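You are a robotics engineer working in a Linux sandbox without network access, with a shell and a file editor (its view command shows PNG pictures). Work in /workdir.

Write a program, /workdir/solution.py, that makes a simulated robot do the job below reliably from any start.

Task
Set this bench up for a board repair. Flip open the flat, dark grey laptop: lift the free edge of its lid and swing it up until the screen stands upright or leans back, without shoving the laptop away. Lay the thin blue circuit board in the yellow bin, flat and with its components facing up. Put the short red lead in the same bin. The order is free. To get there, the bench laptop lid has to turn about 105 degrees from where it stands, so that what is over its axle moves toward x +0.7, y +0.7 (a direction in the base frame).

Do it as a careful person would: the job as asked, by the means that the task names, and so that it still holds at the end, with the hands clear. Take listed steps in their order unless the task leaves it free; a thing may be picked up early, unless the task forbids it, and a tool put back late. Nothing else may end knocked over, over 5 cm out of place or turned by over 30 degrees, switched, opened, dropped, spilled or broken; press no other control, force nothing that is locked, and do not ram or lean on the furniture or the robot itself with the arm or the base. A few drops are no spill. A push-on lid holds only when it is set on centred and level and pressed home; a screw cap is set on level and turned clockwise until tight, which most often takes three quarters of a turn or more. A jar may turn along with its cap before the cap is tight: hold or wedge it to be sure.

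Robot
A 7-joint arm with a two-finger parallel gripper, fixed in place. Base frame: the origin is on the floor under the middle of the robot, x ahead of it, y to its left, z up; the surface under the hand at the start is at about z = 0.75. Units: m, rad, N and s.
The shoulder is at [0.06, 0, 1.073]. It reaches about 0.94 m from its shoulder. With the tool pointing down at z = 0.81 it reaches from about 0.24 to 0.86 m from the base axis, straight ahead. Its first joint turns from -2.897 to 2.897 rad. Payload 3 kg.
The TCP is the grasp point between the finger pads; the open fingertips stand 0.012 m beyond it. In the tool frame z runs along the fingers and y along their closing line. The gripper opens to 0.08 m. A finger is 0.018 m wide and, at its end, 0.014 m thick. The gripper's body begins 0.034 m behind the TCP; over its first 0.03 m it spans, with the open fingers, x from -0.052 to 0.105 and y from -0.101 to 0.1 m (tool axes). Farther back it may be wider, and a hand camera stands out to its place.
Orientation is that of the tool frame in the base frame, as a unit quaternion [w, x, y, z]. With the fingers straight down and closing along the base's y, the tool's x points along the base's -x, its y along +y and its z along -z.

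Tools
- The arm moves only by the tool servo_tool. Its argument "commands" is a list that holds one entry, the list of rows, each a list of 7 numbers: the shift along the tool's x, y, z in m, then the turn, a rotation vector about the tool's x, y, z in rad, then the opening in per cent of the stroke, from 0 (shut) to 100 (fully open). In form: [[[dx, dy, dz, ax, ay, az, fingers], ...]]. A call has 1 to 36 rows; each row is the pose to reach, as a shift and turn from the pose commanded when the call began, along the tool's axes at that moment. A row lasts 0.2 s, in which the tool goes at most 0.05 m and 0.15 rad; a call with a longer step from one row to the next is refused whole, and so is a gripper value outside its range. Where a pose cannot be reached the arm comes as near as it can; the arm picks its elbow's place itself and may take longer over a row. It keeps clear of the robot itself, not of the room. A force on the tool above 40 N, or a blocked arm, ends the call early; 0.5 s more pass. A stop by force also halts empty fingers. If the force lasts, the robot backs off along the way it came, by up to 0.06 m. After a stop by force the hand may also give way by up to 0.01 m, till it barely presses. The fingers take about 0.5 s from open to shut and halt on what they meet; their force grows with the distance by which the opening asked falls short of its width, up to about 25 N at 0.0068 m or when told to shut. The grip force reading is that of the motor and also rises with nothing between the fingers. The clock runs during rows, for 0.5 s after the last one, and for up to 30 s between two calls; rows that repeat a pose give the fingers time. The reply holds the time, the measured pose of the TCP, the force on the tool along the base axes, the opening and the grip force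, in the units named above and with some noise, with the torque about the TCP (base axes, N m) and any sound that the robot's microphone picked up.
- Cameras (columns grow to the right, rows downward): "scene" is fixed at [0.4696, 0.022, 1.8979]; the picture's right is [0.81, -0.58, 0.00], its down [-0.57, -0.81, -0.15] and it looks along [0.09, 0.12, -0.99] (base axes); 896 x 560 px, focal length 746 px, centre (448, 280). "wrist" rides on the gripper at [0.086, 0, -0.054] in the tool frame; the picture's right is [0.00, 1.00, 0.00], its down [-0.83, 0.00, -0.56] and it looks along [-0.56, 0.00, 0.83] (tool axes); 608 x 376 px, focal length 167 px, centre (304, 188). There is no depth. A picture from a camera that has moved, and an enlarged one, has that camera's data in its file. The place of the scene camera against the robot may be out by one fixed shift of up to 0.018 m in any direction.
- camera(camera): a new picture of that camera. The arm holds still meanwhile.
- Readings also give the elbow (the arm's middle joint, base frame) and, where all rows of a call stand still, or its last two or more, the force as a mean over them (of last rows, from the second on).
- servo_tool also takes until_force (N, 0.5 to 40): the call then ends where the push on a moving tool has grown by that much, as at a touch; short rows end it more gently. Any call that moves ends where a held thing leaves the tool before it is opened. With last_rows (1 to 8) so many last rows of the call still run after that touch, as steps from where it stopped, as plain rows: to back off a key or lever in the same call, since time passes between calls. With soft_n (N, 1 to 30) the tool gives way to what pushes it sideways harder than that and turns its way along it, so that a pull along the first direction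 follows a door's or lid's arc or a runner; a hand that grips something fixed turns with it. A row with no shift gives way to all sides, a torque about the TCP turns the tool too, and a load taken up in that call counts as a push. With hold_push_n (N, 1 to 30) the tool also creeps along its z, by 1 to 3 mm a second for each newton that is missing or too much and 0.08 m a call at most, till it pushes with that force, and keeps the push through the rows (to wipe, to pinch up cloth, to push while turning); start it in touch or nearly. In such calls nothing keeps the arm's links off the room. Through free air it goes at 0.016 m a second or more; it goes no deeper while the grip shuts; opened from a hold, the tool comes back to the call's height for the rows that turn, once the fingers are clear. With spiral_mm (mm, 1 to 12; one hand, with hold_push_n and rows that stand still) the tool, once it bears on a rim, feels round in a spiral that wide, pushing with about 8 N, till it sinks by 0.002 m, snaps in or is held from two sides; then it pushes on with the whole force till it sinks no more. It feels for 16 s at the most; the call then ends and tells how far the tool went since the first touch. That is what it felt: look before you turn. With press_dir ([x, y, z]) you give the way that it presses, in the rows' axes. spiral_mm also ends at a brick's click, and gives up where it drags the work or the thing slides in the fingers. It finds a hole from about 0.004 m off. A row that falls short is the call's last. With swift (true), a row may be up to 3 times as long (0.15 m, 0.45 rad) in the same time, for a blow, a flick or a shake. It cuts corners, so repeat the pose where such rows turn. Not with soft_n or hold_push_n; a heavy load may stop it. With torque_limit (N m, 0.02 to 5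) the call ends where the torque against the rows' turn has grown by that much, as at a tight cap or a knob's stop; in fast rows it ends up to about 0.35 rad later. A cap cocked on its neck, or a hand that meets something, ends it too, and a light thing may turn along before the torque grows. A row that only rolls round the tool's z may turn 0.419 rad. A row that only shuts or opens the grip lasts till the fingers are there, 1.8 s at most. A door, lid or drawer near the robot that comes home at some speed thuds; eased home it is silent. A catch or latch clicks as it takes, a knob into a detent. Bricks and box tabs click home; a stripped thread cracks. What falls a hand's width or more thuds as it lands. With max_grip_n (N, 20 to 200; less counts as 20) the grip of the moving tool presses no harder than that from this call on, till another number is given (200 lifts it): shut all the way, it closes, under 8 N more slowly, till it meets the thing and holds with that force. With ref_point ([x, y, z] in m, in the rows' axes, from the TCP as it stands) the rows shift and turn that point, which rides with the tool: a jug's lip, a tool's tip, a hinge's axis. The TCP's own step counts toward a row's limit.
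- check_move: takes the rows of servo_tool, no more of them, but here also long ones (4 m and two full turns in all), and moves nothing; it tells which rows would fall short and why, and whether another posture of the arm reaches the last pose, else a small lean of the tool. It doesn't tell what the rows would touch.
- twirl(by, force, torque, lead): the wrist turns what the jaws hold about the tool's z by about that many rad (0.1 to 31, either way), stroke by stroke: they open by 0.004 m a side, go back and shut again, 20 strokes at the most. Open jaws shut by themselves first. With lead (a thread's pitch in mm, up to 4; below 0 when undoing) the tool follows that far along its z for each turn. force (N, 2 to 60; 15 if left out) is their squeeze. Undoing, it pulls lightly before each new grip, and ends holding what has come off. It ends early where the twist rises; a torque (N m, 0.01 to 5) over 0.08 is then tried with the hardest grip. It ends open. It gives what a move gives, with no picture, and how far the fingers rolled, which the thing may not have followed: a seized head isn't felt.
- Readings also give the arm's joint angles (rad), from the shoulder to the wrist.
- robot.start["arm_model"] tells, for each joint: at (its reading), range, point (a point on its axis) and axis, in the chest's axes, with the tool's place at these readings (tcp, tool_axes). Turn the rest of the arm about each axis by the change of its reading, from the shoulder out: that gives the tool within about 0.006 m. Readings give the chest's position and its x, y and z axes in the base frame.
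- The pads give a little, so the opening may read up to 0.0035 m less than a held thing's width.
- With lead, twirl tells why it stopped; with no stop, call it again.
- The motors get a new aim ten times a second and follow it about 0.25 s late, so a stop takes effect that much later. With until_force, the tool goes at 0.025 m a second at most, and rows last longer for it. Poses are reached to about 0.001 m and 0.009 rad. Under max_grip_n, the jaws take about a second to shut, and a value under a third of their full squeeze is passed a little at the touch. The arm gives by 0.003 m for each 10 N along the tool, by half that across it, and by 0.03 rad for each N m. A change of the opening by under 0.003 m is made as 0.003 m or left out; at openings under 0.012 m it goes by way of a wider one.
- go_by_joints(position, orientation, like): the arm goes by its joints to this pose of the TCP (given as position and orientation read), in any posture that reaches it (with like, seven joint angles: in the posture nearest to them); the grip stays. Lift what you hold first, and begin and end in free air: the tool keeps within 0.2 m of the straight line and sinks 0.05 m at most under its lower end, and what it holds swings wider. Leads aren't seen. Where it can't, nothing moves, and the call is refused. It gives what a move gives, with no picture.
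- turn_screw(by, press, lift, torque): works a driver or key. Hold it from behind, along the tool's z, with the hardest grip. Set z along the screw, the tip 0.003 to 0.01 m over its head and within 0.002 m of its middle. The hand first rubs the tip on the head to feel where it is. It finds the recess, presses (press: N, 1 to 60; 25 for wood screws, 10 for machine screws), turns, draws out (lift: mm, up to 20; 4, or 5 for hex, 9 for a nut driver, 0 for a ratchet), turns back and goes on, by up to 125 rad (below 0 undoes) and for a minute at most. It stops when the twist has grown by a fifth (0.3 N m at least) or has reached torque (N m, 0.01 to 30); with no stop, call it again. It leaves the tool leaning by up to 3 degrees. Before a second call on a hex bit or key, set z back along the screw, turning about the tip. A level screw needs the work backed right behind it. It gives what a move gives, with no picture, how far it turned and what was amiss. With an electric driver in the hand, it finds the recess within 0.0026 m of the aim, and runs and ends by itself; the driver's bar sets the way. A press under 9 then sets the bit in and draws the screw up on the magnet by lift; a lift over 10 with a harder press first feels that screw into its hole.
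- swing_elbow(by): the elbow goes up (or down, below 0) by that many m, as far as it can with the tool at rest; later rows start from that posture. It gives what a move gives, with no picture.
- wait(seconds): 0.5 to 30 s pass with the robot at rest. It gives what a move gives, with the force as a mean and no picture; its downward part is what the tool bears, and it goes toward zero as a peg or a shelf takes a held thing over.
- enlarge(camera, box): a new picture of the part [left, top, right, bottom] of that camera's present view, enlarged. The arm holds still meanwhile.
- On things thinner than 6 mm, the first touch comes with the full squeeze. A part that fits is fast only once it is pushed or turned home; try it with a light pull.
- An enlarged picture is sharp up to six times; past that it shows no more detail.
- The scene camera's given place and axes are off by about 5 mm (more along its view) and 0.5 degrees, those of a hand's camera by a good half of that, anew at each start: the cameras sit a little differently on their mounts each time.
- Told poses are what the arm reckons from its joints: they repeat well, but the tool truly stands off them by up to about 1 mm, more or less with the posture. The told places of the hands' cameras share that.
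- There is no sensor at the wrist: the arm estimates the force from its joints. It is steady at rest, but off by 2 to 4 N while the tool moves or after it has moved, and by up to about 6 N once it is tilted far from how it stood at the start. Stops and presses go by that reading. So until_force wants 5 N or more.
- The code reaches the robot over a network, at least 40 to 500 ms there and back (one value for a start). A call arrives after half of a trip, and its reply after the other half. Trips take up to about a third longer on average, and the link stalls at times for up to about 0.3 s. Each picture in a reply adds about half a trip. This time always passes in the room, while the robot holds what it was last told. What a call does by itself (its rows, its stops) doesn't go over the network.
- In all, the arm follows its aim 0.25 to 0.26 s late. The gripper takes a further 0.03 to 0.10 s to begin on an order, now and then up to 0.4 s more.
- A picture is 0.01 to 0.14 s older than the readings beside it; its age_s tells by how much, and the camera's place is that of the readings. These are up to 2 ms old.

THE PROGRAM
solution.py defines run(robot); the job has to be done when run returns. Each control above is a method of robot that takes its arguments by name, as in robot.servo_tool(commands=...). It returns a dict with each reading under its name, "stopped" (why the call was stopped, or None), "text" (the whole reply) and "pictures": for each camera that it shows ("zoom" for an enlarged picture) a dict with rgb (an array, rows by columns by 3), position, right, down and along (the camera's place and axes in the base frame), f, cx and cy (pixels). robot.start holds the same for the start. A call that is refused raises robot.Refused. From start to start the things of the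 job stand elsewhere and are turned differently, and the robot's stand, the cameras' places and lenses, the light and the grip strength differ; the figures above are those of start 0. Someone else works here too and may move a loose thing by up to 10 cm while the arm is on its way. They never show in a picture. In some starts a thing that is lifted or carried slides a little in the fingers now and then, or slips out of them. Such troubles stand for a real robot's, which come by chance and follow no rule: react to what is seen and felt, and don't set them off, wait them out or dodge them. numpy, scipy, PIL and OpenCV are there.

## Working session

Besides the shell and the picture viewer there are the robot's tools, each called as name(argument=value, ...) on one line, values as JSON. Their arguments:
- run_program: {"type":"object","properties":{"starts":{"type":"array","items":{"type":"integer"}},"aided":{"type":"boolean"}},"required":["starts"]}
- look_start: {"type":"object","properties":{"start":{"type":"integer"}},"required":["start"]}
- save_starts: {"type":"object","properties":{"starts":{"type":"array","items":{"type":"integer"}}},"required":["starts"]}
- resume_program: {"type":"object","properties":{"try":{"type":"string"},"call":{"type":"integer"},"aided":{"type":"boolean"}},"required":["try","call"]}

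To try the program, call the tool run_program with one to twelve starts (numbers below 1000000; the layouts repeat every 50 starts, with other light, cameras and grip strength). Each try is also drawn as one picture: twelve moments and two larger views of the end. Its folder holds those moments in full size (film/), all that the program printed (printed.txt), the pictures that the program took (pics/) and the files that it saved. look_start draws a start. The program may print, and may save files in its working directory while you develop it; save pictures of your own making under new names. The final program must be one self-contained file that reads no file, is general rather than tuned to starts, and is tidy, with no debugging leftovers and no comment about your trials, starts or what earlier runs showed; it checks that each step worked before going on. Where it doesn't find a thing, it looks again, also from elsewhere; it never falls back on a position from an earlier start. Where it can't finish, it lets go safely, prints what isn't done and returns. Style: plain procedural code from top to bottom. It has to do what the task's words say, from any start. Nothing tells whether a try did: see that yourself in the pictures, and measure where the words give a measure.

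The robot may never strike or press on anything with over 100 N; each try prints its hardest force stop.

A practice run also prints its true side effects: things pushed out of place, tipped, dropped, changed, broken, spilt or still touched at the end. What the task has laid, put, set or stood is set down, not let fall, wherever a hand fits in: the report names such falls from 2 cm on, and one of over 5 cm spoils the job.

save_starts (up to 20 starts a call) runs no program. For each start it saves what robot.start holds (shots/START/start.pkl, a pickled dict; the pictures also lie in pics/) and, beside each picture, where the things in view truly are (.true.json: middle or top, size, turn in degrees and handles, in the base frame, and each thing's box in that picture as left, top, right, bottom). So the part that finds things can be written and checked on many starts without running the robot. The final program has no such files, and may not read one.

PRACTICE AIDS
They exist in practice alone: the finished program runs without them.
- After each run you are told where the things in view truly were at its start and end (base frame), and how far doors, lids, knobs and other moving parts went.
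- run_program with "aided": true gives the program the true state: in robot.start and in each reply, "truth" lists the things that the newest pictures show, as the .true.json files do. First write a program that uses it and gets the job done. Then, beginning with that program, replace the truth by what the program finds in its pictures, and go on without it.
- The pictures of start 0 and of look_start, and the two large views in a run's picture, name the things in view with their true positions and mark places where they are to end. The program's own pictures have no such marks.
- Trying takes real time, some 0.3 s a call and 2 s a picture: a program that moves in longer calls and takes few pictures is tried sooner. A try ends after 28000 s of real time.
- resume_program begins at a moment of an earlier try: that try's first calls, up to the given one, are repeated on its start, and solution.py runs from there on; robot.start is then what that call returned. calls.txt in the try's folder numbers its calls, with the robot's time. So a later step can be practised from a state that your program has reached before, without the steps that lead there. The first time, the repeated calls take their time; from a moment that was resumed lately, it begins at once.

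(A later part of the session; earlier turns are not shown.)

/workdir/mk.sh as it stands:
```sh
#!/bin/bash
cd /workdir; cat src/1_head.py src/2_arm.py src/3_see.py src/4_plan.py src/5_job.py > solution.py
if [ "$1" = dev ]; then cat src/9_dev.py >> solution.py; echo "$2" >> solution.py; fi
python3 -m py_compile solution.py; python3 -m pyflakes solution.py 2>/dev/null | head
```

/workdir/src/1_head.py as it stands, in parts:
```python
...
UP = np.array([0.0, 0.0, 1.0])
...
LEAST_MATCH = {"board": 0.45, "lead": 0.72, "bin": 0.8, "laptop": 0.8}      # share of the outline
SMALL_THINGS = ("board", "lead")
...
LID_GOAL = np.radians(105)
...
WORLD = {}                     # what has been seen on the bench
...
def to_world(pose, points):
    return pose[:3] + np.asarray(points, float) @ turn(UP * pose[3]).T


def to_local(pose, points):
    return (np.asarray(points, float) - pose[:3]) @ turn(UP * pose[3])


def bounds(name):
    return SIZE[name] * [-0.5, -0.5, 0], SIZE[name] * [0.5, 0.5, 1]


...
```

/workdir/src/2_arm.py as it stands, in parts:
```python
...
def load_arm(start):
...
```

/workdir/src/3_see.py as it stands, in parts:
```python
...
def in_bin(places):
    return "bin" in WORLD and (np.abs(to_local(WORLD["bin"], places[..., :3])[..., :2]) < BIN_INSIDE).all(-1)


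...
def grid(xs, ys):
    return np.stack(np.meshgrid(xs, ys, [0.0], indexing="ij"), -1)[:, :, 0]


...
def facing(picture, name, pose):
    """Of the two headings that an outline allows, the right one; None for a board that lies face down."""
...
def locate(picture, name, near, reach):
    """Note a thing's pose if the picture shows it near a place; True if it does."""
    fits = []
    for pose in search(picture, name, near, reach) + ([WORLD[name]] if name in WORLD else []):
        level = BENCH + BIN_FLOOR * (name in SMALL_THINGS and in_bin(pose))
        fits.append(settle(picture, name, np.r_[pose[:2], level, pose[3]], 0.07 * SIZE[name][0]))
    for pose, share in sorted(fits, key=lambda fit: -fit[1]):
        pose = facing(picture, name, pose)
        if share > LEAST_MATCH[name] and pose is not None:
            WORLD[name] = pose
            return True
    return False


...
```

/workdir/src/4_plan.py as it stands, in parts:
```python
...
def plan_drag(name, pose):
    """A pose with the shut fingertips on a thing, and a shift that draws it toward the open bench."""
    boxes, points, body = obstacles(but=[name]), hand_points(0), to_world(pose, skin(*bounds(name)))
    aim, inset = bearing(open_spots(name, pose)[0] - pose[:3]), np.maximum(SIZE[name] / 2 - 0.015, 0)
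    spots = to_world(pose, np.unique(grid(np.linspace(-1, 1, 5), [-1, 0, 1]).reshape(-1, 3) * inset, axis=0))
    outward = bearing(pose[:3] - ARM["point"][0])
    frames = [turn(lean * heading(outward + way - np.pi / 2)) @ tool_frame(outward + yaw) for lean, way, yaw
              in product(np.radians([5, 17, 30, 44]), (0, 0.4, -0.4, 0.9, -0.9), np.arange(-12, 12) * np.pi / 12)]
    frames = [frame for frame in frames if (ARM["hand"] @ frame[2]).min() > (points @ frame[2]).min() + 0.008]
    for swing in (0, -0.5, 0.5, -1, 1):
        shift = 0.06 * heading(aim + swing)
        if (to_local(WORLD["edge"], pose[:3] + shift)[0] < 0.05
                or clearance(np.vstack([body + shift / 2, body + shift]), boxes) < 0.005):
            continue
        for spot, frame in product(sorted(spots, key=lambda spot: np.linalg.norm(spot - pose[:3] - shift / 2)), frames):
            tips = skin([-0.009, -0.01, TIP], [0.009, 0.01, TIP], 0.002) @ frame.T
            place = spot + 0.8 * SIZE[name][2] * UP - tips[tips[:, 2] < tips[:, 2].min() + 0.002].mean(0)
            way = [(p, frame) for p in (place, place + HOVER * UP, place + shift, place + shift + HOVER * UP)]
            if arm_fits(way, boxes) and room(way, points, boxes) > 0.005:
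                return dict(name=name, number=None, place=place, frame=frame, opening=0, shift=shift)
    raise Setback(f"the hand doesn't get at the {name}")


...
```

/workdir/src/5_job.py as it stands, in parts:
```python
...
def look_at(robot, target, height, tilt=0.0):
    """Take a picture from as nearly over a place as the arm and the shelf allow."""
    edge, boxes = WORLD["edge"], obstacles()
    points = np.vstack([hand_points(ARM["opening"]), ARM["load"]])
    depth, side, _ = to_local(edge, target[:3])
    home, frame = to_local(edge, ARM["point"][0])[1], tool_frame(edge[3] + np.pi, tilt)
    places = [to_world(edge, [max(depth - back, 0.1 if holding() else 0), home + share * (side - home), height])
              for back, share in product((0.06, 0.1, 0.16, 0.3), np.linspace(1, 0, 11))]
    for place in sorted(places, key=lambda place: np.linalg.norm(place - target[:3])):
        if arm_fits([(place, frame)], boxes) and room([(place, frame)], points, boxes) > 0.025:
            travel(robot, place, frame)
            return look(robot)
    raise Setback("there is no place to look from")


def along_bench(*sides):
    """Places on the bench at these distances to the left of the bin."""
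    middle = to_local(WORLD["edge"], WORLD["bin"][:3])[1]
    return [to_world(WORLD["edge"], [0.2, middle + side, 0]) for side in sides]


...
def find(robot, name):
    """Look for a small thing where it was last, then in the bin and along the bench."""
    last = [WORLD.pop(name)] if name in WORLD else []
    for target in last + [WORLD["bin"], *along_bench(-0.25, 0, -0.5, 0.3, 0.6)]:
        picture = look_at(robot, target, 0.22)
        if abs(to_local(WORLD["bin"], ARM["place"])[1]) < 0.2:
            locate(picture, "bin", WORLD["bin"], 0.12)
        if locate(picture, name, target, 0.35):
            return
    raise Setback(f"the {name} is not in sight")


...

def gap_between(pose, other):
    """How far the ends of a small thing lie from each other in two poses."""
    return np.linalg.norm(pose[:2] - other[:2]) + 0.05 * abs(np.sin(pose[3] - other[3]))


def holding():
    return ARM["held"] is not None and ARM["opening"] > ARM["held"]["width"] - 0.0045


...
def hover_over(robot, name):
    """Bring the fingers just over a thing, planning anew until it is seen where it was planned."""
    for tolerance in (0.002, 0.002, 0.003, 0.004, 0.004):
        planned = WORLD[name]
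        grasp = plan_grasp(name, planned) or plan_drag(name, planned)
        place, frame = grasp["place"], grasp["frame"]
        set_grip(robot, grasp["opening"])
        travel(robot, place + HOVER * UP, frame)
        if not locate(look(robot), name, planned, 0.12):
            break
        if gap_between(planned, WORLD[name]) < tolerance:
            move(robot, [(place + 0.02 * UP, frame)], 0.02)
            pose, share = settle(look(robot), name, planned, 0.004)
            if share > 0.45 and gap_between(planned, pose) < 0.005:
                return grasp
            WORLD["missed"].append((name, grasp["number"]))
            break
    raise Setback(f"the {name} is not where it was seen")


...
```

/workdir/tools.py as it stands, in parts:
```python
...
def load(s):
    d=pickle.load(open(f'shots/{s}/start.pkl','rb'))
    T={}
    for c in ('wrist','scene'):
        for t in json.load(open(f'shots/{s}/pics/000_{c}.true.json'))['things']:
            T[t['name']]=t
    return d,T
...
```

View /workdir/pics/show.png

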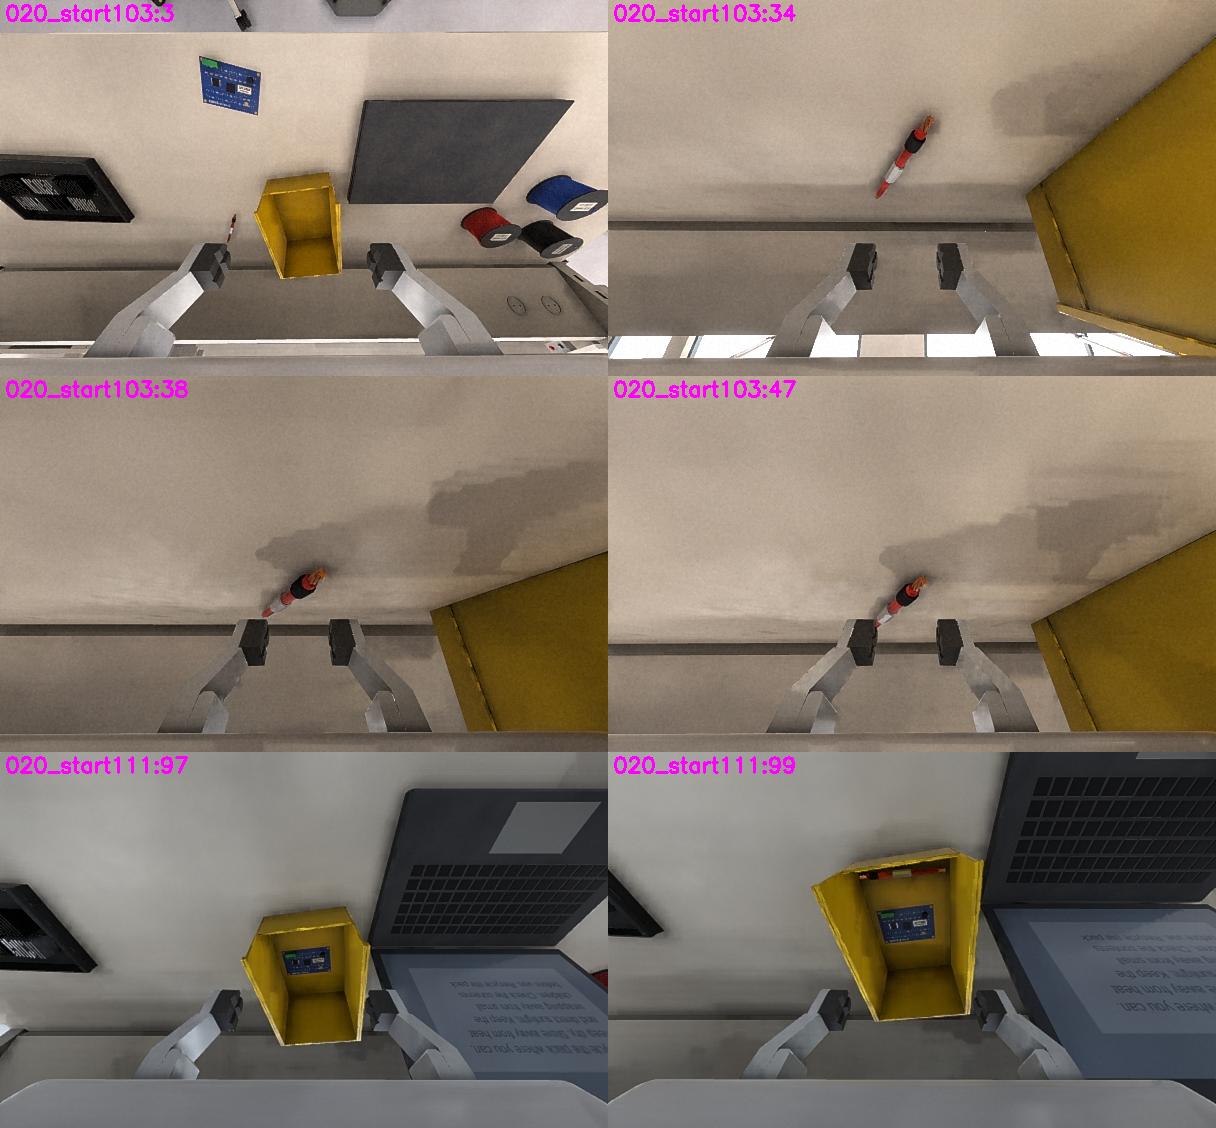

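```bash
cd /workdir && grep -H "settle board\|settle lead" runs/0{14,15,17,18,19,20}*/trace.txt | awk '$(NF-2)<0.62 || $NF>4' | cut -c6-110; python3 - <<'E'
def sub(f,a,b):
    s=open(f).read(); assert s.count(a)==1,(f,a,s.count(a)); open(f,'w').write(s.replace(a,b))
gap='''def gap_between(pose, other):
    """How far the ends of a small thing lie from each other in two poses."""
    return np.linalg.norm(pose[:2] - other[:2]) + 0.05 * abs(np.sin(pose[3] - other[3]))


'''
sub('src/5_job.py',gap,'')
sub('src/1_head.py','def bounds(name):',gap+'def bounds(name):')
sub('src/3_see.py','''        pose = facing(picture, name, pose)
        if share > LEAST_MATCH[name] and pose is not None:
''','''        unmoved = name in SMALL_THINGS and name in WORLD and gap_between(pose, WORLD[name]) < 0.012
        pose = facing(picture, name, pose)
        if share > LEAST_MATCH[name] * (0.75 if unmoved else 1) and pose is not None:
''')
sub('src/5_job.py','''if share > 0.45 and gap_between(planned, pose) < 0.005:''','''if share > 0.3 and gap_between(planned, pose) < (0.005 if grasp["fit"] else 0.009):''')
sub('src/4_plan.py','''opening=0, shift=shift)''','''opening=0, fit=False, shift=shift)''')
sub('src/5_job.py','''product((0.06, 0.1, 0.16, 0.3), np.linspace(1, 0, 11))''','''product((0.06, 0.075, 0.09, 0.11, 0.16, 0.3), np.linspace(1, 0, 11))''')
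sub('src/5_job.py','''    last = [WORLD.pop(name)] if name in WORLD else []
    for target in last + [WORLD["bin"], *along_bench(-0.25, 0, -0.5, 0.3, 0.6)]:
''','''    last, targets = WORLD.pop(name, WORLD["bin"]), [to_world(WORLD["bin"], [0.06, 0, 0])]
    if not in_bin(last):
        targets.insert(0, last)
    for target in targets + along_bench(-0.25, 0, -0.5, 0.3, 0.6):
''')
E
cat t11.py mkworlds.py
```

```text
014_start11/trace.txt:   # settle lead err -2.1 -2.2 0.3 share 0.53 gap 2.2
015_start17/trace.txt:   # settle board err 23.9 -61.6 6.7 share 0.13 gap 14.9
015_start19/trace.txt:   # settle lead err -5.3 0.1 0.2 share 0.80 gap 4.9
015_start53/trace.txt:   # settle lead err 6.3 -0.5 -0.4 share 0.63 gap 6.3
019_start61/trace.txt:   # settle lead err 0.3 -0.5 1.2 share 0.51 gap 2.6
019_start66/trace.txt:   # settle board err 25.8 40.9 1.7 share 0.14 gap 28.1
020_start103/trace.txt:   # settle lead err 7.3 1.4 1.5 share 0.44 gap 6.6
020_start103/trace.txt:   # settle lead err 3.3 0.4 3.6 share 0.47 gap 6.4
020_start103/trace.txt:   # settle lead err 6.9 0.5 1.7 share 0.48 gap 6.1
020_start103/trace.txt:   # settle lead err 1.6 -1.3 -1.4 share 0.51 gap 0.8
020_start105/trace.txt:   # settle board err -24.4 -81.0 2.8 share 0.00 gap 3.7
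020_start107/trace.txt:   # settle board err 53.9 1.3 1.2 share 0.41 gap 6.0
020_start111/trace.txt:   # settle lead err -0.4 -0.2 -0.3 share 0.52 gap 0.5
from vt import *
import sys
Ws=pickle.load(open('worlds.pkl','rb'))
def put(p,f,op):
    ARM.update(place=p,frame=f,joints=posture(p,f),opening=op)
def route(p,f):
    t=time.time()
    try: r=plan_route(posture(p,f))
    except Setback: return 'NOROUTE'
    return 'z %s dq7 %.1f'%([round(float(forward(q)[0][2]-BENCH),2) for q in r],r[-1][6]-ARM['joints'][6])
for s,W in list(Ws.items())[int(sys.argv[1])::2]:
    d,T=load(s); load_arm(d); WORLD.clear(); WORLD.update(W,missed=[]); out=[]
    for n in SMALL_THINGS:
        ARM.update(held=None); g=plan_grasp(n,WORLD[n]); o=n
        if g is None: out.append('NOGRASP'); continue
        if not g['fit']:
            ARM.update(held=g,load=g['load']); put(g['place']+HOVER*UP,g['frame'],g['width'])
            p,f,rest=plan_rest(g); o+=' w%.3f rest '%g['width']+route(p+HOVER*UP,f); WORLD[n]=rest; ARM['held']=None; put(p,f,0); g=plan_grasp(n,rest)
        ARM.update(held=g,load=g['load']); put(g['place']+HOVER*UP,g['frame'],g['width']); t=time.time(); way=plan_set_down(min(STROKE,g['width']+0.009)); o+=' set %.1fs '%(time.time()-t)+route(*way[0])
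        p,f=way[2]; c=p+f@g['load'].mean(0); WORLD[n]=np.r_[c[:2],BENCH+BIN_FLOOR,bearing(f[:,0])]; out.append(o+' c %s tcp %s'%(to_local(W['bin'],c).round(3),to_local(W['bin'],p).round(3)))
    print(s,' | '.join(out))
from vt import *
Ws={}
for s in range(20):
    d,T=load(s); load_arm(d); WORLD.clear(); W=tposes(T)
    raw=d['pictures']['wrist']; calibrate(raw); find_edge(develop(raw),W['bin'])
    W['edge']=WORLD['edge']; W['clutter']=[(W['laptop'],np.array([0,-1.075,0]),np.array([0.19,-0.76,0.045]))]
    Ws[s]=W; print(s,list(W),to_local(W['laptop'],W['edge'][:3]),[to_local(W['edge'],W[n][:3])[:2] for n in ('board','lead') if n in W],to_local(W['edge'],ARM['point'][0]))
pickle.dump(Ws,open('worlds.pkl','wb'))
```

```bash
cd /workdir && python3 - <<'E'
def sub(f,a,b):
    s=open(f).read(); assert s.count(a)==1,(f,a,s.count(a)); open(f,'w').write(s.replace(a,b))
sub('src/5_job.py','''            if share > 0.3 and gap_between(planned, pose) < (0.005 if grasp["fit"] else 0.009):''','''            least, slack = (0.3, 0.009) if name == "lead" else (0.5, 0.005)     # the lead may show nearly end-on
            if share > least and gap_between(planned, pose) < slack:''')
sub('src/4_plan.py','''opening=0, fit=False, shift=shift)''','''opening=0, shift=shift)''')
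E
cat > t24.py <<'E'
from vt import *
import vt
Ws=pickle.load(open('worlds.pkl','rb'))
vt.travel=lambda r,p,f: P.append(p+f@[0.086,0,-0.054]); vt.look=lambda r:None
for s,W in Ws.items():
    d,T=load(s); load_arm(d); WORLD.clear(); WORLD.update(W,missed=[]); P=[]; t=time.time()
    for lid in (0,LID_GOAL):
        WORLD['lid']=lid; look_at(None,to_world(W['bin'],[0.06,0,0]),0.22)
    print(s,to_local(W['bin'],P).round(3).tolist(),round(time.time()-t,1))
E
python3 t24.py
```

```text
0 [[-0.099, 0.023, 0.274], [-0.184, 0.034, 0.274]] 0.1
1 [[-0.085, 0.02, 0.274], [-0.184, 0.033, 0.274]] 0.0
2 [[-0.183, 0.035, 0.274], [-0.183, 0.035, 0.274]] 0.0
3 [[-0.134, 0.027, 0.274], [-0.184, 0.034, 0.274]] 0.0
4 [[-0.11, 0.052, 0.274], [-0.183, 0.036, 0.274]] 0.0
5 [[-0.099, 0.023, 0.274], [-0.183, 0.035, 0.274]] 0.1
6 [[-0.099, 0.023, 0.274], [-0.184, 0.034, 0.274]] 0.0
7 [[-0.085, 0.019, 0.274], [-0.184, 0.032, 0.274]] 0.1
8 [[-0.099, 0.024, 0.274], [-0.183, 0.036, 0.274]] 0.0
9 [[-0.099, 0.022, 0.274], [-0.184, 0.034, 0.274]] 0.1
10 [[-0.085, 0.021, 0.274], [-0.183, 0.035, 0.274]] 0.1
11 [[-0.093, 0.066, 0.274], [-0.183, 0.035, 0.274]] 0.0
12 [[-0.099, 0.023, 0.274], [-0.184, 0.035, 0.274]] 0.1
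13 [[-0.099, 0.023, 0.274], [-0.183, 0.036, 0.274]] 0.1
14 [[-0.085, 0.02, 0.274], [-0.184, 0.033, 0.274]] 0.1
15 [[-0.1, 0.021, 0.274], [-0.184, 0.033, 0.274]] 0.0
16 [[-0.099, 0.023, 0.274], [-0.184, 0.035, 0.274]] 0.0
17 [[-0.1, 0.021, 0.274], [-0.184, 0.032, 0.274]] 0.1
18 [[-0.085, 0.019, 0.274], [-0.134, 0.026, 0.274]] 0.0
19 [[-0.1, 0.021, 0.274], [-0.184, 0.032, 0.274]] 0.1
```

```bash
cd /workdir && python3 - <<'E'
def sub(f,a,b):
    s=open(f).read(); assert s.count(a)==1,(f,a,s.count(a)); open(f,'w').write(s.replace(a,b))
sub('src/5_job.py','''    places = [to_world(edge, [max(depth - back, 0.1 if holding() else 0), home + share * (side - home), height])
              for back, share in product((0.06, 0.075, 0.09, 0.11, 0.16, 0.3), np.linspace(1, 0, 11))]
''','''    depths = np.maximum(depth - np.array([0.06, 0.075, 0.09, 0.11, 0.13, 0.16, 0.3]), 0.1 if holding() else 0)
    sides = np.r_[np.linspace(side, home, 11), side - 0.03, side + 0.03]
    places = to_world(edge, grid(depths, sides).reshape(-1, 3)) + height * UP
''')
E
python3 t24.py; sed -i 's/,0.22)$/,0.22,-0.2)/' t24.py; python3 t24.py
```

```text
0 [[-0.099, 0.023, 0.274], [-0.104, -0.007, 0.274]] 0.0
1 [[-0.085, 0.02, 0.274], [-0.089, -0.01, 0.274]] 0.0
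2 [[-0.154, 0.031, 0.274], [-0.154, 0.031, 0.274]] 0.0
3 [[-0.134, 0.027, 0.274], [-0.138, -0.002, 0.274]] 0.0
4 [[-0.11, 0.052, 0.274], [-0.138, -0.001, 0.274]] 0.0
5 [[-0.099, 0.023, 0.274], [-0.104, -0.007, 0.274]] 0.0
6 [[-0.099, 0.023, 0.274], [-0.104, -0.007, 0.274]] 0.0
7 [[-0.085, 0.019, 0.274], [-0.089, -0.011, 0.274]] 0.0
8 [[-0.099, 0.024, 0.274], [-0.104, -0.006, 0.274]] 0.0
9 [[-0.099, 0.022, 0.274], [-0.104, -0.007, 0.274]] 0.0
10 [[-0.085, 0.021, 0.274], [-0.089, -0.009, 0.274]] 0.0
11 [[-0.095, 0.053, 0.274], [-0.138, -0.002, 0.274]] 0.0
12 [[-0.099, 0.023, 0.274], [-0.104, -0.007, 0.274]] 0.0
13 [[-0.099, 0.023, 0.274], [-0.104, -0.006, 0.274]] 0.0
14 [[-0.085, 0.02, 0.274], [-0.089, -0.01, 0.274]] 0.0
15 [[-0.1, 0.021, 0.274], [-0.104, -0.008, 0.274]] 0.0
16 [[-0.099, 0.023, 0.274], [-0.104, -0.007, 0.274]] 0.0
17 [[-0.1, 0.021, 0.274], [-0.104, -0.009, 0.274]] 0.0
18 [[-0.085, 0.019, 0.274], [-0.089, -0.011, 0.274]] 0.0
19 [[-0.1, 0.021, 0.274], [-0.104, -0.009, 0.274]] 0.0
0 [[-0.093, 0.022, 0.256], [-0.098, -0.008, 0.256]] 0.0
1 [[-0.094, 0.021, 0.256], [-0.098, -0.009, 0.256]] 0.0
2 [[-0.143, 0.029, 0.256], [-0.143, 0.029, 0.256]] 0.0
3 [[-0.123, 0.026, 0.256], [-0.127, -0.004, 0.256]] 0.0
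4 [[-0.093, 0.022, 0.256], [-0.113, -0.005, 0.256]] 0.0
5 [[-0.093, 0.022, 0.256], [-0.098, -0.007, 0.256]] 0.0
6 [[-0.093, 0.022, 0.256], [-0.098, -0.008, 0.256]] 0.0
7 [[-0.094, 0.02, 0.256], [-0.098, -0.009, 0.256]] 0.0
8 [[-0.093, 0.023, 0.256], [-0.098, -0.007, 0.256]] 0.0
9 [[-0.094, 0.022, 0.256], [-0.098, -0.008, 0.256]] 0.0
10 [[-0.093, 0.022, 0.256], [-0.098, -0.008, 0.256]] 0.0
11 [[-0.093, 0.022, 0.256], [-0.113, -0.005, 0.256]] 0.0
12 [[-0.093, 0.022, 0.256], [-0.098, -0.008, 0.256]] 0.0
13 [[-0.093, 0.022, 0.256], [-0.098, -0.007, 0.256]] 0.0
14 [[-0.094, 0.021, 0.256], [-0.098, -0.009, 0.256]] 0.0
15 [[-0.094, 0.021, 0.256], [-0.098, -0.009, 0.256]] 0.0
16 [[-0.093, 0.022, 0.256], [-0.098, -0.008, 0.256]] 0.0
17 [[-0.094, 0.02, 0.256], [-0.098, -0.01, 0.256]] 0.0
18 [[-0.094, 0.02, 0.256], [-0.098, -0.009, 0.256]] 0.0
19 [[-0.094, 0.02, 0.256], [-0.098, -0.01, 0.256]] 0.0
```

```bash
cd /workdir && ./mk.sh dev
```

```text
(no output)
```

run_program(starts=[103,111,113,114,115,116,117,118,119,150,152,153], aided=true)

```text
start 103: the program ran to its end; ended at 170 s after 101 calls; force stops 0; side effects: none; picture: runs/021_start103/film.png
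truly, at the start (base frame, m): bench laptop lid middle [0.402, 0.458, 0.774], turned to -0.0 degrees (shut 0.0, open 125.0); motor driver board middle [0.604, 0.066, 0.756], turned 122.0 degrees; yellow parts bin 901 top [0.72, 0.366, 0.754], turned -37.0 degrees; red spliced lead middle [0.918, 0.259, 0.755], turned 22.0 degrees
truly, at the end (base frame, m): bench laptop lid middle [0.504, 0.562, 0.883], turned to 105.0 degrees (shut 0.0, open 125.0); motor driver board middle [0.721, 0.369, 0.76], turned 144.0 degrees; yellow parts bin 901 top [0.72, 0.366, 0.754], turned -37.0 degrees; red spliced lead middle [0.682, 0.311, 0.759], turned 143.0 degrees; bench laptop middle [0.4, 0.459, 0.759], turned -45.0 degrees; yellow parts bin middle [0.72, 0.366, 0.81], turned -37.0 degrees
truly, parts that move: bench laptop lid turns from 0 (shut) to 125 (open) degrees: -0 at the start, -0 to 105 on the way, 105 at the end
The bench is set up.

start 111: the program ran to its end; ended at 177 s after 106 calls; force stops 0; side effects: none; picture: runs/021_start111/film.png
truly, at the start (base frame, m): bench laptop lid middle [0.543, 0.263, 0.774], turned to -0.0 degrees (shut 0.0, open 125.0); motor driver board middle [0.64, -0.009, 0.756], turned 128.0 degrees; yellow parts bin 901 top [0.861, 0.171, 0.754], turned -37.0 degrees; red spliced lead middle [0.933, -0.025, 0.755], turned 2.0 degrees; bench laptop middle [0.543, 0.263, 0.759], turned -45.0 degrees
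truly, at the end (base frame, m): bench laptop lid middle [0.645, 0.365, 0.883], turned to 104.6 degrees (shut 0.0, open 125.0); motor driver board middle [0.87, 0.167, 0.76], turned 143.0 degrees; yellow parts bin 901 top [0.861, 0.171, 0.754], turned -37.0 degrees; red spliced lead middle [0.822, 0.116, 0.759], turned 143.0 degrees; bench laptop middle [0.541, 0.263, 0.759], turned -45.0 degrees; yellow parts bin middle [0.861, 0.171, 0.81], turned -37.0 degrees
truly, parts that move: bench laptop lid turns from 0 (shut) to 125 (open) degrees: -0 at the start, -0 to 104.6 on the way, 104.6 at the end
The bench is set up.

start 113: the program ran to its end; ended at 172 s after 79 calls; force stops 0; side effects: none; picture: runs/021_start113/film.png
truly, at the start (base frame, m): bench laptop lid middle [0.354, 0.523, 0.774], turned to -0.0 degrees (shut 0.0, open 125.0); motor driver board middle [0.538, 0.162, 0.756], turned 88.0 degrees; yellow parts bin 901 top [0.672, 0.431, 0.754], turned -37.0 degrees; red spliced lead middle [0.66, 0.097, 0.755], turned 25.0 degrees; bench laptop middle [0.354, 0.523, 0.759], turned -45.0 degrees
truly, at the end (base frame, m): bench laptop lid middle [0.457, 0.626, 0.883], turned to 105.1 degrees (shut 0.0, open 125.0); motor driver board middle [0.679, 0.428, 0.76], turned 143.0 degrees; yellow parts bin 901 top [0.672, 0.431, 0.754], turned -37.0 degrees; red spliced lead middle [0.629, 0.379, 0.759], turned -37.0 degrees; bench laptop middle [0.353, 0.523, 0.759], turned -45.0 degrees; yellow parts bin middle [0.672, 0.431, 0.81], turned -37.0 degrees
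truly, parts that move: bench laptop lid turns from 0 (shut) to 125 (open) degrees: -0 at the start, -0 to 105.1 on the way, 105.1 at the end
The bench is set up.

start 114: the program ran to its end; ended at 134 s after 79 calls; force stops 0; side effects: none; picture: runs/021_start114/film.png
truly, at the start (base frame, m): bench laptop lid middle [0.409, 0.397, 0.774], turned to -0.0 degrees (shut 0.0, open 125.0); motor driver board middle [0.631, 0.114, 0.756], turned 116.0 degrees; yellow parts bin 901 top [0.727, 0.305, 0.754], turned -37.0 degrees; red spliced lead middle [0.803, -0.144, 0.755], turned 96.0 degrees; bench laptop middle [0.409, 0.397, 0.759], turned -45.0 degrees; blue wire spool middle [0.233, 0.757, 0.783], turned -45.0 degrees
truly, at the end (base frame, m): bench laptop lid middle [0.512, 0.501, 0.882], turned to 105.4 degrees (shut 0.0, open 125.0); motor driver board middle [0.734, 0.302, 0.76], turned 143.0 degrees; yellow parts bin 901 top [0.727, 0.305, 0.754], turned -37.0 degrees; red spliced lead middle [0.688, 0.25, 0.759], turned 143.0 degrees; bench laptop middle [0.408, 0.398, 0.759], turned -45.0 degrees; yellow parts bin middle [0.727, 0.305, 0.81], turned -37.0 degrees
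truly, parts that move: bench laptop lid turns from 0 (shut) to 125 (open) degrees: -0 at the start, -0 to 105.4 on the way, 105.4 at the end
The bench is set up.

start 115: the program ran to its end; ended at 173 s after 102 calls; force stops 0; side effects: none; picture: runs/021_start115/film.png
truly, at the start (base frame, m): bench laptop lid middle [0.48, 0.326, 0.774], turned to -0.0 degrees (shut 0.0, open 125.0); motor driver board middle [0.61, 0.025, 0.756], turned 26.0 degrees; yellow parts bin 901 top [0.798, 0.234, 0.754], turned -37.0 degrees; red spliced lead middle [0.892, 0.091, 0.755], turned 15.0 degrees
truly, at the end (base frame, m): bench laptop lid middle [0.583, 0.429, 0.883], turned to 105.0 degrees (shut 0.0, open 125.0); motor driver board middle [0.806, 0.231, 0.76], turned 142.0 degrees; yellow parts bin 901 top [0.798, 0.234, 0.754], turned -37.0 degrees; red spliced lead middle [0.759, 0.178, 0.759], turned 143.0 degrees; bench laptop middle [0.479, 0.326, 0.759], turned -45.0 degrees; yellow parts bin middle [0.798, 0.234, 0.81], turned -37.0 degrees
truly, parts that move: bench laptop lid turns from 0 (shut) to 125 (open) degrees: -0 at the start, -0 to 105 on the way, 105 at the end
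The bench is set up.

start 116: the program ran to its end; ended at 201 s after 117 calls; force stops 0; side effects: none; picture: runs/021_start116/film.png
truly, at the start (base frame, m): bench laptop lid middle [0.481, 0.396, 0.774], turned to -0.0 degrees (shut 0.0, open 125.0); motor driver board middle [0.66, 0.062, 0.756], turned -152.0 degrees; yellow parts bin 901 top [0.799, 0.304, 0.754], turned -37.0 degrees; red spliced lead middle [0.863, 0.132, 0.755], turned -88.0 degrees
truly, at the end (base frame, m): bench laptop lid middle [0.584, 0.5, 0.883], turned to 105.1 degrees (shut 0.0, open 125.0); motor driver board middle [0.806, 0.302, 0.76], turned 142.0 degrees; yellow parts bin 901 top [0.799, 0.304, 0.754], turned -37.0 degrees; red spliced lead middle [0.757, 0.245, 0.759], turned -37.0 degrees; bench laptop middle [0.48, 0.397, 0.759], turned -45.0 degrees; yellow parts bin middle [0.799, 0.304, 0.81], turned -37.0 degrees
truly, parts that move: bench laptop lid turns from 0 (shut) to 125 (open) degrees: -0 at the start, -0 to 105.1 on the way, 105.1 at the end
The bench is set up.

start 117: the program ran to its end; ended at 150 s after 80 calls; force stops 0; side effects: none; picture: runs/021_start117/film.png
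truly, at the start (base frame, m): bench laptop lid middle [0.345, 0.532, 0.774], turned to -0.0 degrees (shut 0.0, open 125.0); motor driver board middle [0.546, 0.182, 0.756], turned -73.0 degrees; yellow parts bin 901 top [0.663, 0.44, 0.754], turned -37.0 degrees; red spliced lead middle [0.669, 0.147, 0.755], turned -108.0 degrees
truly, at the end (base frame, m): bench laptop lid middle [0.448, 0.634, 0.883], turned to 104.8 degrees (shut 0.0, open 125.0); motor driver board middle [0.643, 0.418, 0.76], turned -37.0 degrees; yellow parts bin 901 top [0.663, 0.44, 0.754], turned -37.0 degrees; red spliced lead middle [0.611, 0.366, 0.759], turned -42.0 degrees; bench laptop middle [0.345, 0.532, 0.759], turned -45.0 degrees; yellow parts bin middle [0.663, 0.44, 0.81], turned -37.0 degrees
truly, parts that move: bench laptop lid turns from 0 (shut) to 125 (open) degrees: -0 at the start, -0 to 104.8 on the way, 104.8 at the end
The bench is set up.

start 118: the program ran to its end; ended at 140 s after 80 calls; force stops 0; side effects: none; picture: runs/021_start118/film.png
truly, at the start (base frame, m): bench laptop lid middle [0.371, 0.356, 0.774], turned to -0.0 degrees (shut 0.0, open 125.0); motor driver board middle [0.525, 0.148, 0.756], turned 80.0 degrees; yellow parts bin 901 top [0.689, 0.264, 0.754], turned -37.0 degrees; red spliced lead middle [0.833, -0.18, 0.755], turned 141.0 degrees
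truly, at the end (base frame, m): bench laptop lid middle [0.474, 0.459, 0.883], turned to 105.2 degrees (shut 0.0, open 125.0); motor driver board middle [0.694, 0.261, 0.76], turned 143.0 degrees; yellow parts bin 901 top [0.689, 0.264, 0.754], turned -37.0 degrees; red spliced lead middle [0.646, 0.211, 0.759], turned 143.0 degrees; bench laptop middle [0.37, 0.356, 0.759], turned -45.0 degrees; yellow parts bin middle [0.689, 0.264, 0.81], turned -37.0 degrees
truly, parts that move: bench laptop lid turns from 0 (shut) to 125 (open) degrees: -0 at the start, -0 to 105.2 on the way, 105.2 at the end
The bench is set up.

start 119: the program ran to its end; ended at 224 s after 137 calls; force stops 0; side effects: none; picture: runs/021_start119/film.png
truly, at the start (base frame, m): bench laptop lid middle [0.62, 0.11, 0.774], turned to -0.0 degrees (shut 0.0, open 125.0); motor driver board middle [0.576, -0.252, 0.756], turned -133.0 degrees; yellow parts bin 901 top [0.78, -0.18, 0.754], turned -82.0 degrees; red spliced lead middle [0.662, -0.563, 0.755], turned -68.0 degrees
truly, at the end (base frame, m): bench laptop lid middle [0.767, 0.11, 0.882], turned to 105.7 degrees (shut 0.0, open 125.0); motor driver board middle [0.783, -0.188, 0.76], turned 98.0 degrees; yellow parts bin 901 top [0.78, -0.18, 0.754], turned -82.0 degrees; red spliced lead middle [0.715, -0.19, 0.759], turned -82.0 degrees; bench laptop middle [0.62, 0.111, 0.759], turned -90.0 degrees; yellow parts bin middle [0.78, -0.18, 0.81], turned -82.0 degrees
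truly, parts that move: bench laptop lid turns from 0 (shut) to 125 (open) degrees: -0 at the start, -0 to 105.7 on the way, 105.7 at the end
Setback: the held thing left the tool; the commanded pose is now the measured one
The bench is set up.

start 150: the program ran to its end; ended at 169 s after 100 calls; force stops 0; side effects: none; picture: runs/021_start150/film.png
truly, at the start (base frame, m): bench laptop lid middle [0.362, 0.373, 0.774], turned to -0.0 degrees (shut 0.0, open 125.0); motor driver board middle [0.498, 0.096, 0.756], turned 64.0 degrees; yellow parts bin 901 top [0.68, 0.281, 0.754], turned -37.0 degrees; red spliced lead middle [0.938, -0.014, 0.755], turned -140.0 degrees; yellow parts bin middle [0.68, 0.281, 0.81], turned -37.0 degrees
truly, at the end (base frame, m): bench laptop lid middle [0.464, 0.476, 0.883], turned to 104.3 degrees (shut 0.0, open 125.0); motor driver board middle [0.686, 0.28, 0.76], turned 143.0 degrees; yellow parts bin 901 top [0.68, 0.281, 0.754], turned -37.0 degrees; red spliced lead middle [0.641, 0.226, 0.759], turned 143.0 degrees; bench laptop middle [0.362, 0.373, 0.759], turned -45.0 degrees; yellow parts bin middle [0.68, 0.281, 0.81], turned -37.0 degrees
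truly, parts that move: bench laptop lid turns from 0 (shut) to 125 (open) degrees: -0 at the start, -0 to 104.3 on the way, 104.3 at the end
The bench is set up.

start 152: the program ran to its end; ended at 182 s after 100 calls; force stops 0; side effects: none; picture: runs/021_start152/film.png
truly, at the start (base frame, m): bench laptop lid middle [0.624, 0.04, 0.774], turned to -0.0 degrees (shut 0.0, open 125.0); motor driver board middle [0.45, -0.375, 0.756], turned -6.0 degrees; yellow parts bin 901 top [0.784, -0.25, 0.754], turned -82.0 degrees; red spliced lead middle [0.75, -0.522, 0.755], turned -107.0 degrees; bench laptop middle [0.624, 0.04, 0.759], turned -90.0 degrees
truly, at the end (base frame, m): bench laptop lid middle [0.771, 0.04, 0.882], turned to 105.6 degrees (shut 0.0, open 125.0); motor driver board middle [0.778, -0.257, 0.76], turned 98.0 degrees; yellow parts bin 901 top [0.784, -0.25, 0.754], turned -82.0 degrees; red spliced lead middle [0.718, -0.259, 0.759], turned -82.0 degrees; bench laptop middle [0.623, 0.041, 0.759], turned -90.0 degrees; yellow parts bin middle [0.784, -0.25, 0.81], turned -82.0 degrees
truly, parts that move: bench laptop lid turns from 0 (shut) to 125 (open) degrees: -0 at the start, -0 to 105.6 on the way, 105.6 at the end
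The bench is set up.

start 153: the program ran to its end; ended at 183 s after 102 calls; force stops 0; side effects: none; picture: runs/021_start153/film.png
truly, at the start (base frame, m): bench laptop lid middle [0.402, 0.458, 0.774], turned to -0.0 degrees (shut 0.0, open 125.0); motor driver board middle [0.604, 0.066, 0.756], turned 122.0 degrees; yellow parts bin 901 top [0.72, 0.366, 0.754], turned -37.0 degrees; red spliced lead middle [0.918, 0.259, 0.755], turned 22.0 degrees
truly, at the end (base frame, m): bench laptop lid middle [0.505, 0.562, 0.882], turned to 105.6 degrees (shut 0.0, open 125.0); motor driver board middle [0.722, 0.366, 0.76], turned 143.0 degrees; yellow parts bin 901 top [0.72, 0.366, 0.754], turned -37.0 degrees; red spliced lead middle [0.681, 0.31, 0.759], turned 143.0 degrees; bench laptop middle [0.401, 0.458, 0.759], turned -45.0 degrees; yellow parts bin middle [0.72, 0.366, 0.81], turned -37.0 degrees
truly, parts that move: bench laptop lid turns from 0 (shut) to 125 (open) degrees: -0 at the start, -0 to 105.6 on the way, 105.6 at the end
The bench is set up.
```

```bash
cd /workdir; python3 st.py 021 | cut -c1-220; grep -H -B3 "left the tool.*\]$" runs/0{14,15,17,18,19,20,21}*/trace.txt | grep -v "#" | cut -c6-190 | sed 's/q=\[.*\] //' | grep -v camera
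```

```text
021_start119 19 # SETBACK the held thing left the tool; the commanded pose is now the measured one
('lid', 'crack', 'True', '') 13 low [(0.94, '021_start117:66'), (0.95, '021_start113:65')] hi 0.99 | worst [(1.2, '021_start152:86'), (-0.94, '021_start117:66'), (4.2, '021_start119:123')]
('lid', 'open', 'True', '') 24 low [(0.92, '021_start117:74'), (0.93, '021_start113:79')] hi 0.99 | worst [(1.1, '021_start150:94'), (-0.08, '021_start118:74'), (4.9, '021_start119:131')]
('lid', 'shut', 'True', '') 12 low [(0.97, '021_start117:56'), (0.97, '021_start113:55')] hi 1.0 | worst [(2.7, '021_start118:56'), (-0.24, '021_start113:55'), (4.0, '021_start119:113')]
('locate', 'bin', 'False', 'hi') 14 low [(0.54, '021_start103:5'), (0.57, '021_start153:5')] hi 0.78 | worst [(0, '021_start103:5'), (0, '021_start103:5'), (0, '021_start103:5')]
('locate', 'bin', 'True', 'hi') 87 low [(0.81, '021_start116:5'), (0.82, '021_start118:76')] hi 0.99 | worst [(9.5, '021_start119:111'), (7.1, '021_start103:1'), (3.0, '021_start111:50')]
('locate', 'board', 'True', 'hi') 51 low [(0.75, '021_start115:5'), (0.75, '021_start150:3')] hi 0.99 | worst [(3.0, '021_start103:97'), (2.9, '021_start150:28'), (1.6, '021_start152:5')]
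('locate', 'board', 'True', 'lo') 18 low [(0.73, '021_start152:8'), (0.74, '021_start117:8')] hi 0.9 | worst [(2.4, '021_start119:10'), (2.3, '021_start119:25'), (0.8, '021_start119:8')]
('locate', 'laptop', 'True', 'hi') 12 low [(0.95, '021_start113:3'), (0.95, '021_start117:3')] hi 0.99 | worst [(3.0, '021_start150:3'), (6.5, '021_start103:3'), (0.3, '021_start115:3')]
('locate', 'lead', 'False', 'hi') 3 low [(0.59, '021_start103:3'), (0.59, '021_start152:3')] hi 0.59 | worst [(0, '021_start103:3'), (0, '021_start103:3'), (0, '021_start103:3')]
('locate', 'lead', 'True', 'hi') 53 low [(0.85, '021_start114:3'), (0.88, '021_start152:30')] hi 0.99 | worst [(4.5, '021_start103:30'), (3.5, '021_start150:49'), (0.7, '021_start103:30')]
('locate', 'lead', 'True', 'lo') 23 low [(0.73, '021_start103:34'), (0.73, '021_start103:36')] hi 0.9 | worst [(3.7, '021_start103:36'), (1.8, '021_start103:55'), (0.9, '021_start111:33')]
('settle', 'bin', '', '') 24 low [(0.22, '021_start103:18'), (0.26, '021_start114:18')] hi 0.33 | worst [(3.0, '021_start119:101'), (2.9, '021_start119:101'), (1.0, '021_start103:18')]
('settle', 'board', '', '') 15 low [(0.77, '021_start117:10'), (0.77, '021_start150:10')] hi 0.91 | worst [(2.2, '021_start119:12'), (1.8, '021_start119:27'), (0.9, '021_start119:12')]
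('settle', 'laptop', '', '') 12 low [(0.91, '021_start111:77'), (0.92, '021_start115:80')] hi 0.99 | worst [(2.4, '021_start119:115'), (2.2, '021_start150:78'), (0.4, '021_start119:115')]
('settle', 'lead', '', '') 20 low [(0.51, '021_start111:35'), (0.51, '021_start103:38')] hi 0.87 | worst [(5.5, '021_start103:38'), (1.5, '021_start103:57'), (1.1, '021_start153:38')]
014_start11/trace.txt-12 servo_tool servo<feel<pick_up<stow cpu=6 t=18.9 p=[0.636, -0.0521, 0.7651] F=[0.4, -0.1, 1.9] op=0.0218 [stopped:
014_start11/trace.txt-13 servo_tool servo<move<pick_up<stow cpu=6 t=19.7 p=[0.6359, -0.0521, 0.7652] F=[0.8, 0.0, 0.8] op=0.0221 q=[-0.1, 0.61, 0.01, 2.11, -0.16, 0.38, -2.16]
014_start11/trace.txt-14 servo_tool servo<set_grip<pick_up<stow cpu=6 t=21.1 p=[0.636, -0.0521, 0.7653] F=[0.8, 0.8, 0.7] op=0.0072 q=[-0.1, 0.61, 0.01, 2.11, -0.16, 0.38, -2.16]
014_start11/trace.txt:15 servo_tool servo<move<pick_up<stow cpu=6 t=22.7 p=[0.6345, -0.0523, 0.8341] F=[-0.3, 0.3, -0.8] op=0.0 [stopped: 

015_start16/trace.txt-35 servo_tool servo<feel<pick_up<stow cpu=8 t=55.5 p=[0.7698, 0.0728, 0.7644] F=[0.4, 1.3, 1.2] op=0.0357 [stopped: s
015_start16/trace.txt-36 servo_tool servo<move<pick_up<stow cpu=8 t=56.4 p=[0.7698, 0.0728, 0.7644] F=[0.4, 1.2, 1.0] op=0.0357 q=[0.11, 0.94, 0.0, 1.45, -0.11, 0.77, -1.42]
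015_start16/trace.txt-37 servo_tool servo<set_grip<pick_up<stow cpu=8 t=58.1 p=[0.7697, 0.0725, 0.7644] F=[0.0, 1.1, -0.1] op=0.0232 q=[0.1, 0.93, 0.01, 1.45, -0.1, 0.77, -1.42]
015_start16/trace.txt:38 servo_tool servo<move<pick_up<stow cpu=8 t=59.7 p=[0.7697, 0.073, 0.8267] F=[0.5, 0.4, 1.1] op=0.0 [stopped: stoppe

015_start52/trace.txt-15 servo_tool servo<move<pick_up<stow cpu=5 t=24.1 p=[0.4209, -0.3436, 0.8343] F=[0.7, 0.6, 0.5] op=0.0085 q=[-0.74, 0.3, -0.02, 2.36, -0.07, 0.53, -0.58]
015_start52/trace.txt:17 go_by_joints travel<lay_on_bench<stow<persist cpu=6 t=25.4 p=[0.4208, -0.3436, 0.834] F=[0.6, 0.6, 0.7] op=0.0 d

019_start67/trace.txt-14 servo_tool servo<feel<pick_up<stow cpu=10 t=25.7 p=[0.5654, 0.22, 0.7658] F=[1.2, 0.7, 2.8] op=0.022 [stopped: stop
019_start67/trace.txt-15 servo_tool servo<move<pick_up<stow cpu=10 t=26.5 p=[0.5649, 0.2205, 0.7659] F=[0.6, 0.6, 1.8] op=0.022 q=[0.4, 0.56, 0.01, 2.18, 0.18, 0.4, 1.53]
019_start67/trace.txt-16 servo_tool servo<set_grip<pick_up<stow cpu=10 t=27.9 p=[0.5646, 0.2202, 0.766] F=[1.3, 0.6, 2.1] op=0.0072 q=[0.4, 0.56, 0.01, 2.19, 0.18, 0.38, 1.52]
019_start67/trace.txt:17 servo_tool servo<move<pick_up<stow cpu=10 t=29.9 p=[0.5647, 0.2199, 0.8336] F=[0.9, 0.4, 0.8] op=0.0 [stopped: stop

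020_start107/trace.txt-24 servo_tool servo<move<pick_up<stow cpu=8 t=43.3 p=[0.6325, 0.1209, 0.8336] F=[0.0, 0.8, -0.3] op=0.0072 q=[0.19, 0.48, 0.03, 2.06, -0.12, 0.64, -0.94]
020_start107/trace.txt:26 go_by_joints travel<lay_on_bench<stow<persist cpu=9 t=45.2 p=[0.6037, 0.0915, 0.8333] F=[1.0, -0.4, 0.3] op=0.0 

020_start109/trace.txt-31 servo_tool servo<feel<pick_up<stow cpu=9 t=48.5 p=[0.6183, 0.0071, 0.7656] F=[-2.7, 1.9, 3.0] op=0.0218 [stopped:
020_start109/trace.txt-32 servo_tool servo<move<pick_up<stow cpu=9 t=49.2 p=[0.6183, 0.0073, 0.7656] F=[-2.7, 2.5, 1.7] op=0.0218 q=[-0.03, 0.57, 0.04, 2.2, -0.07, 0.31, -3.09]
020_start109/trace.txt-33 servo_tool servo<set_grip<pick_up<stow cpu=9 t=50.6 p=[0.6183, 0.0072, 0.7657] F=[-3.2, 2.3, 1.3] op=0.0073 q=[-0.03, 0.57, 0.04, 2.2, -0.07, 0.31, -3.09]
020_start109/trace.txt:34 servo_tool servo<move<pick_up<stow cpu=9 t=52.0 p=[0.6177, 0.0074, 0.8178] F=[-2.5, 2.6, 3.0] op=0.0 [stopped: s

021_start119/trace.txt-17 servo_tool servo<move<pick_up<stow cpu=7 t=25.2 p=[0.6173, -0.2504, 0.8357] F=[-1.1, 1.3, 0.6] op=0.0086 q=[-0.48, 0.52, 0.03, 2.02, 0.45, 0.57, -1.64]
021_start119/trace.txt:19 go_by_joints travel<lay_on_bench<stow<persist cpu=7 t=26.2 p=[0.6173, -0.2505, 0.8353] F=[-1.1, 1.4, 0.7] op=0.0 q=[-0.48, 0.52, 0.04, 2.02, 0.45, 0.57, -1.64]
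```

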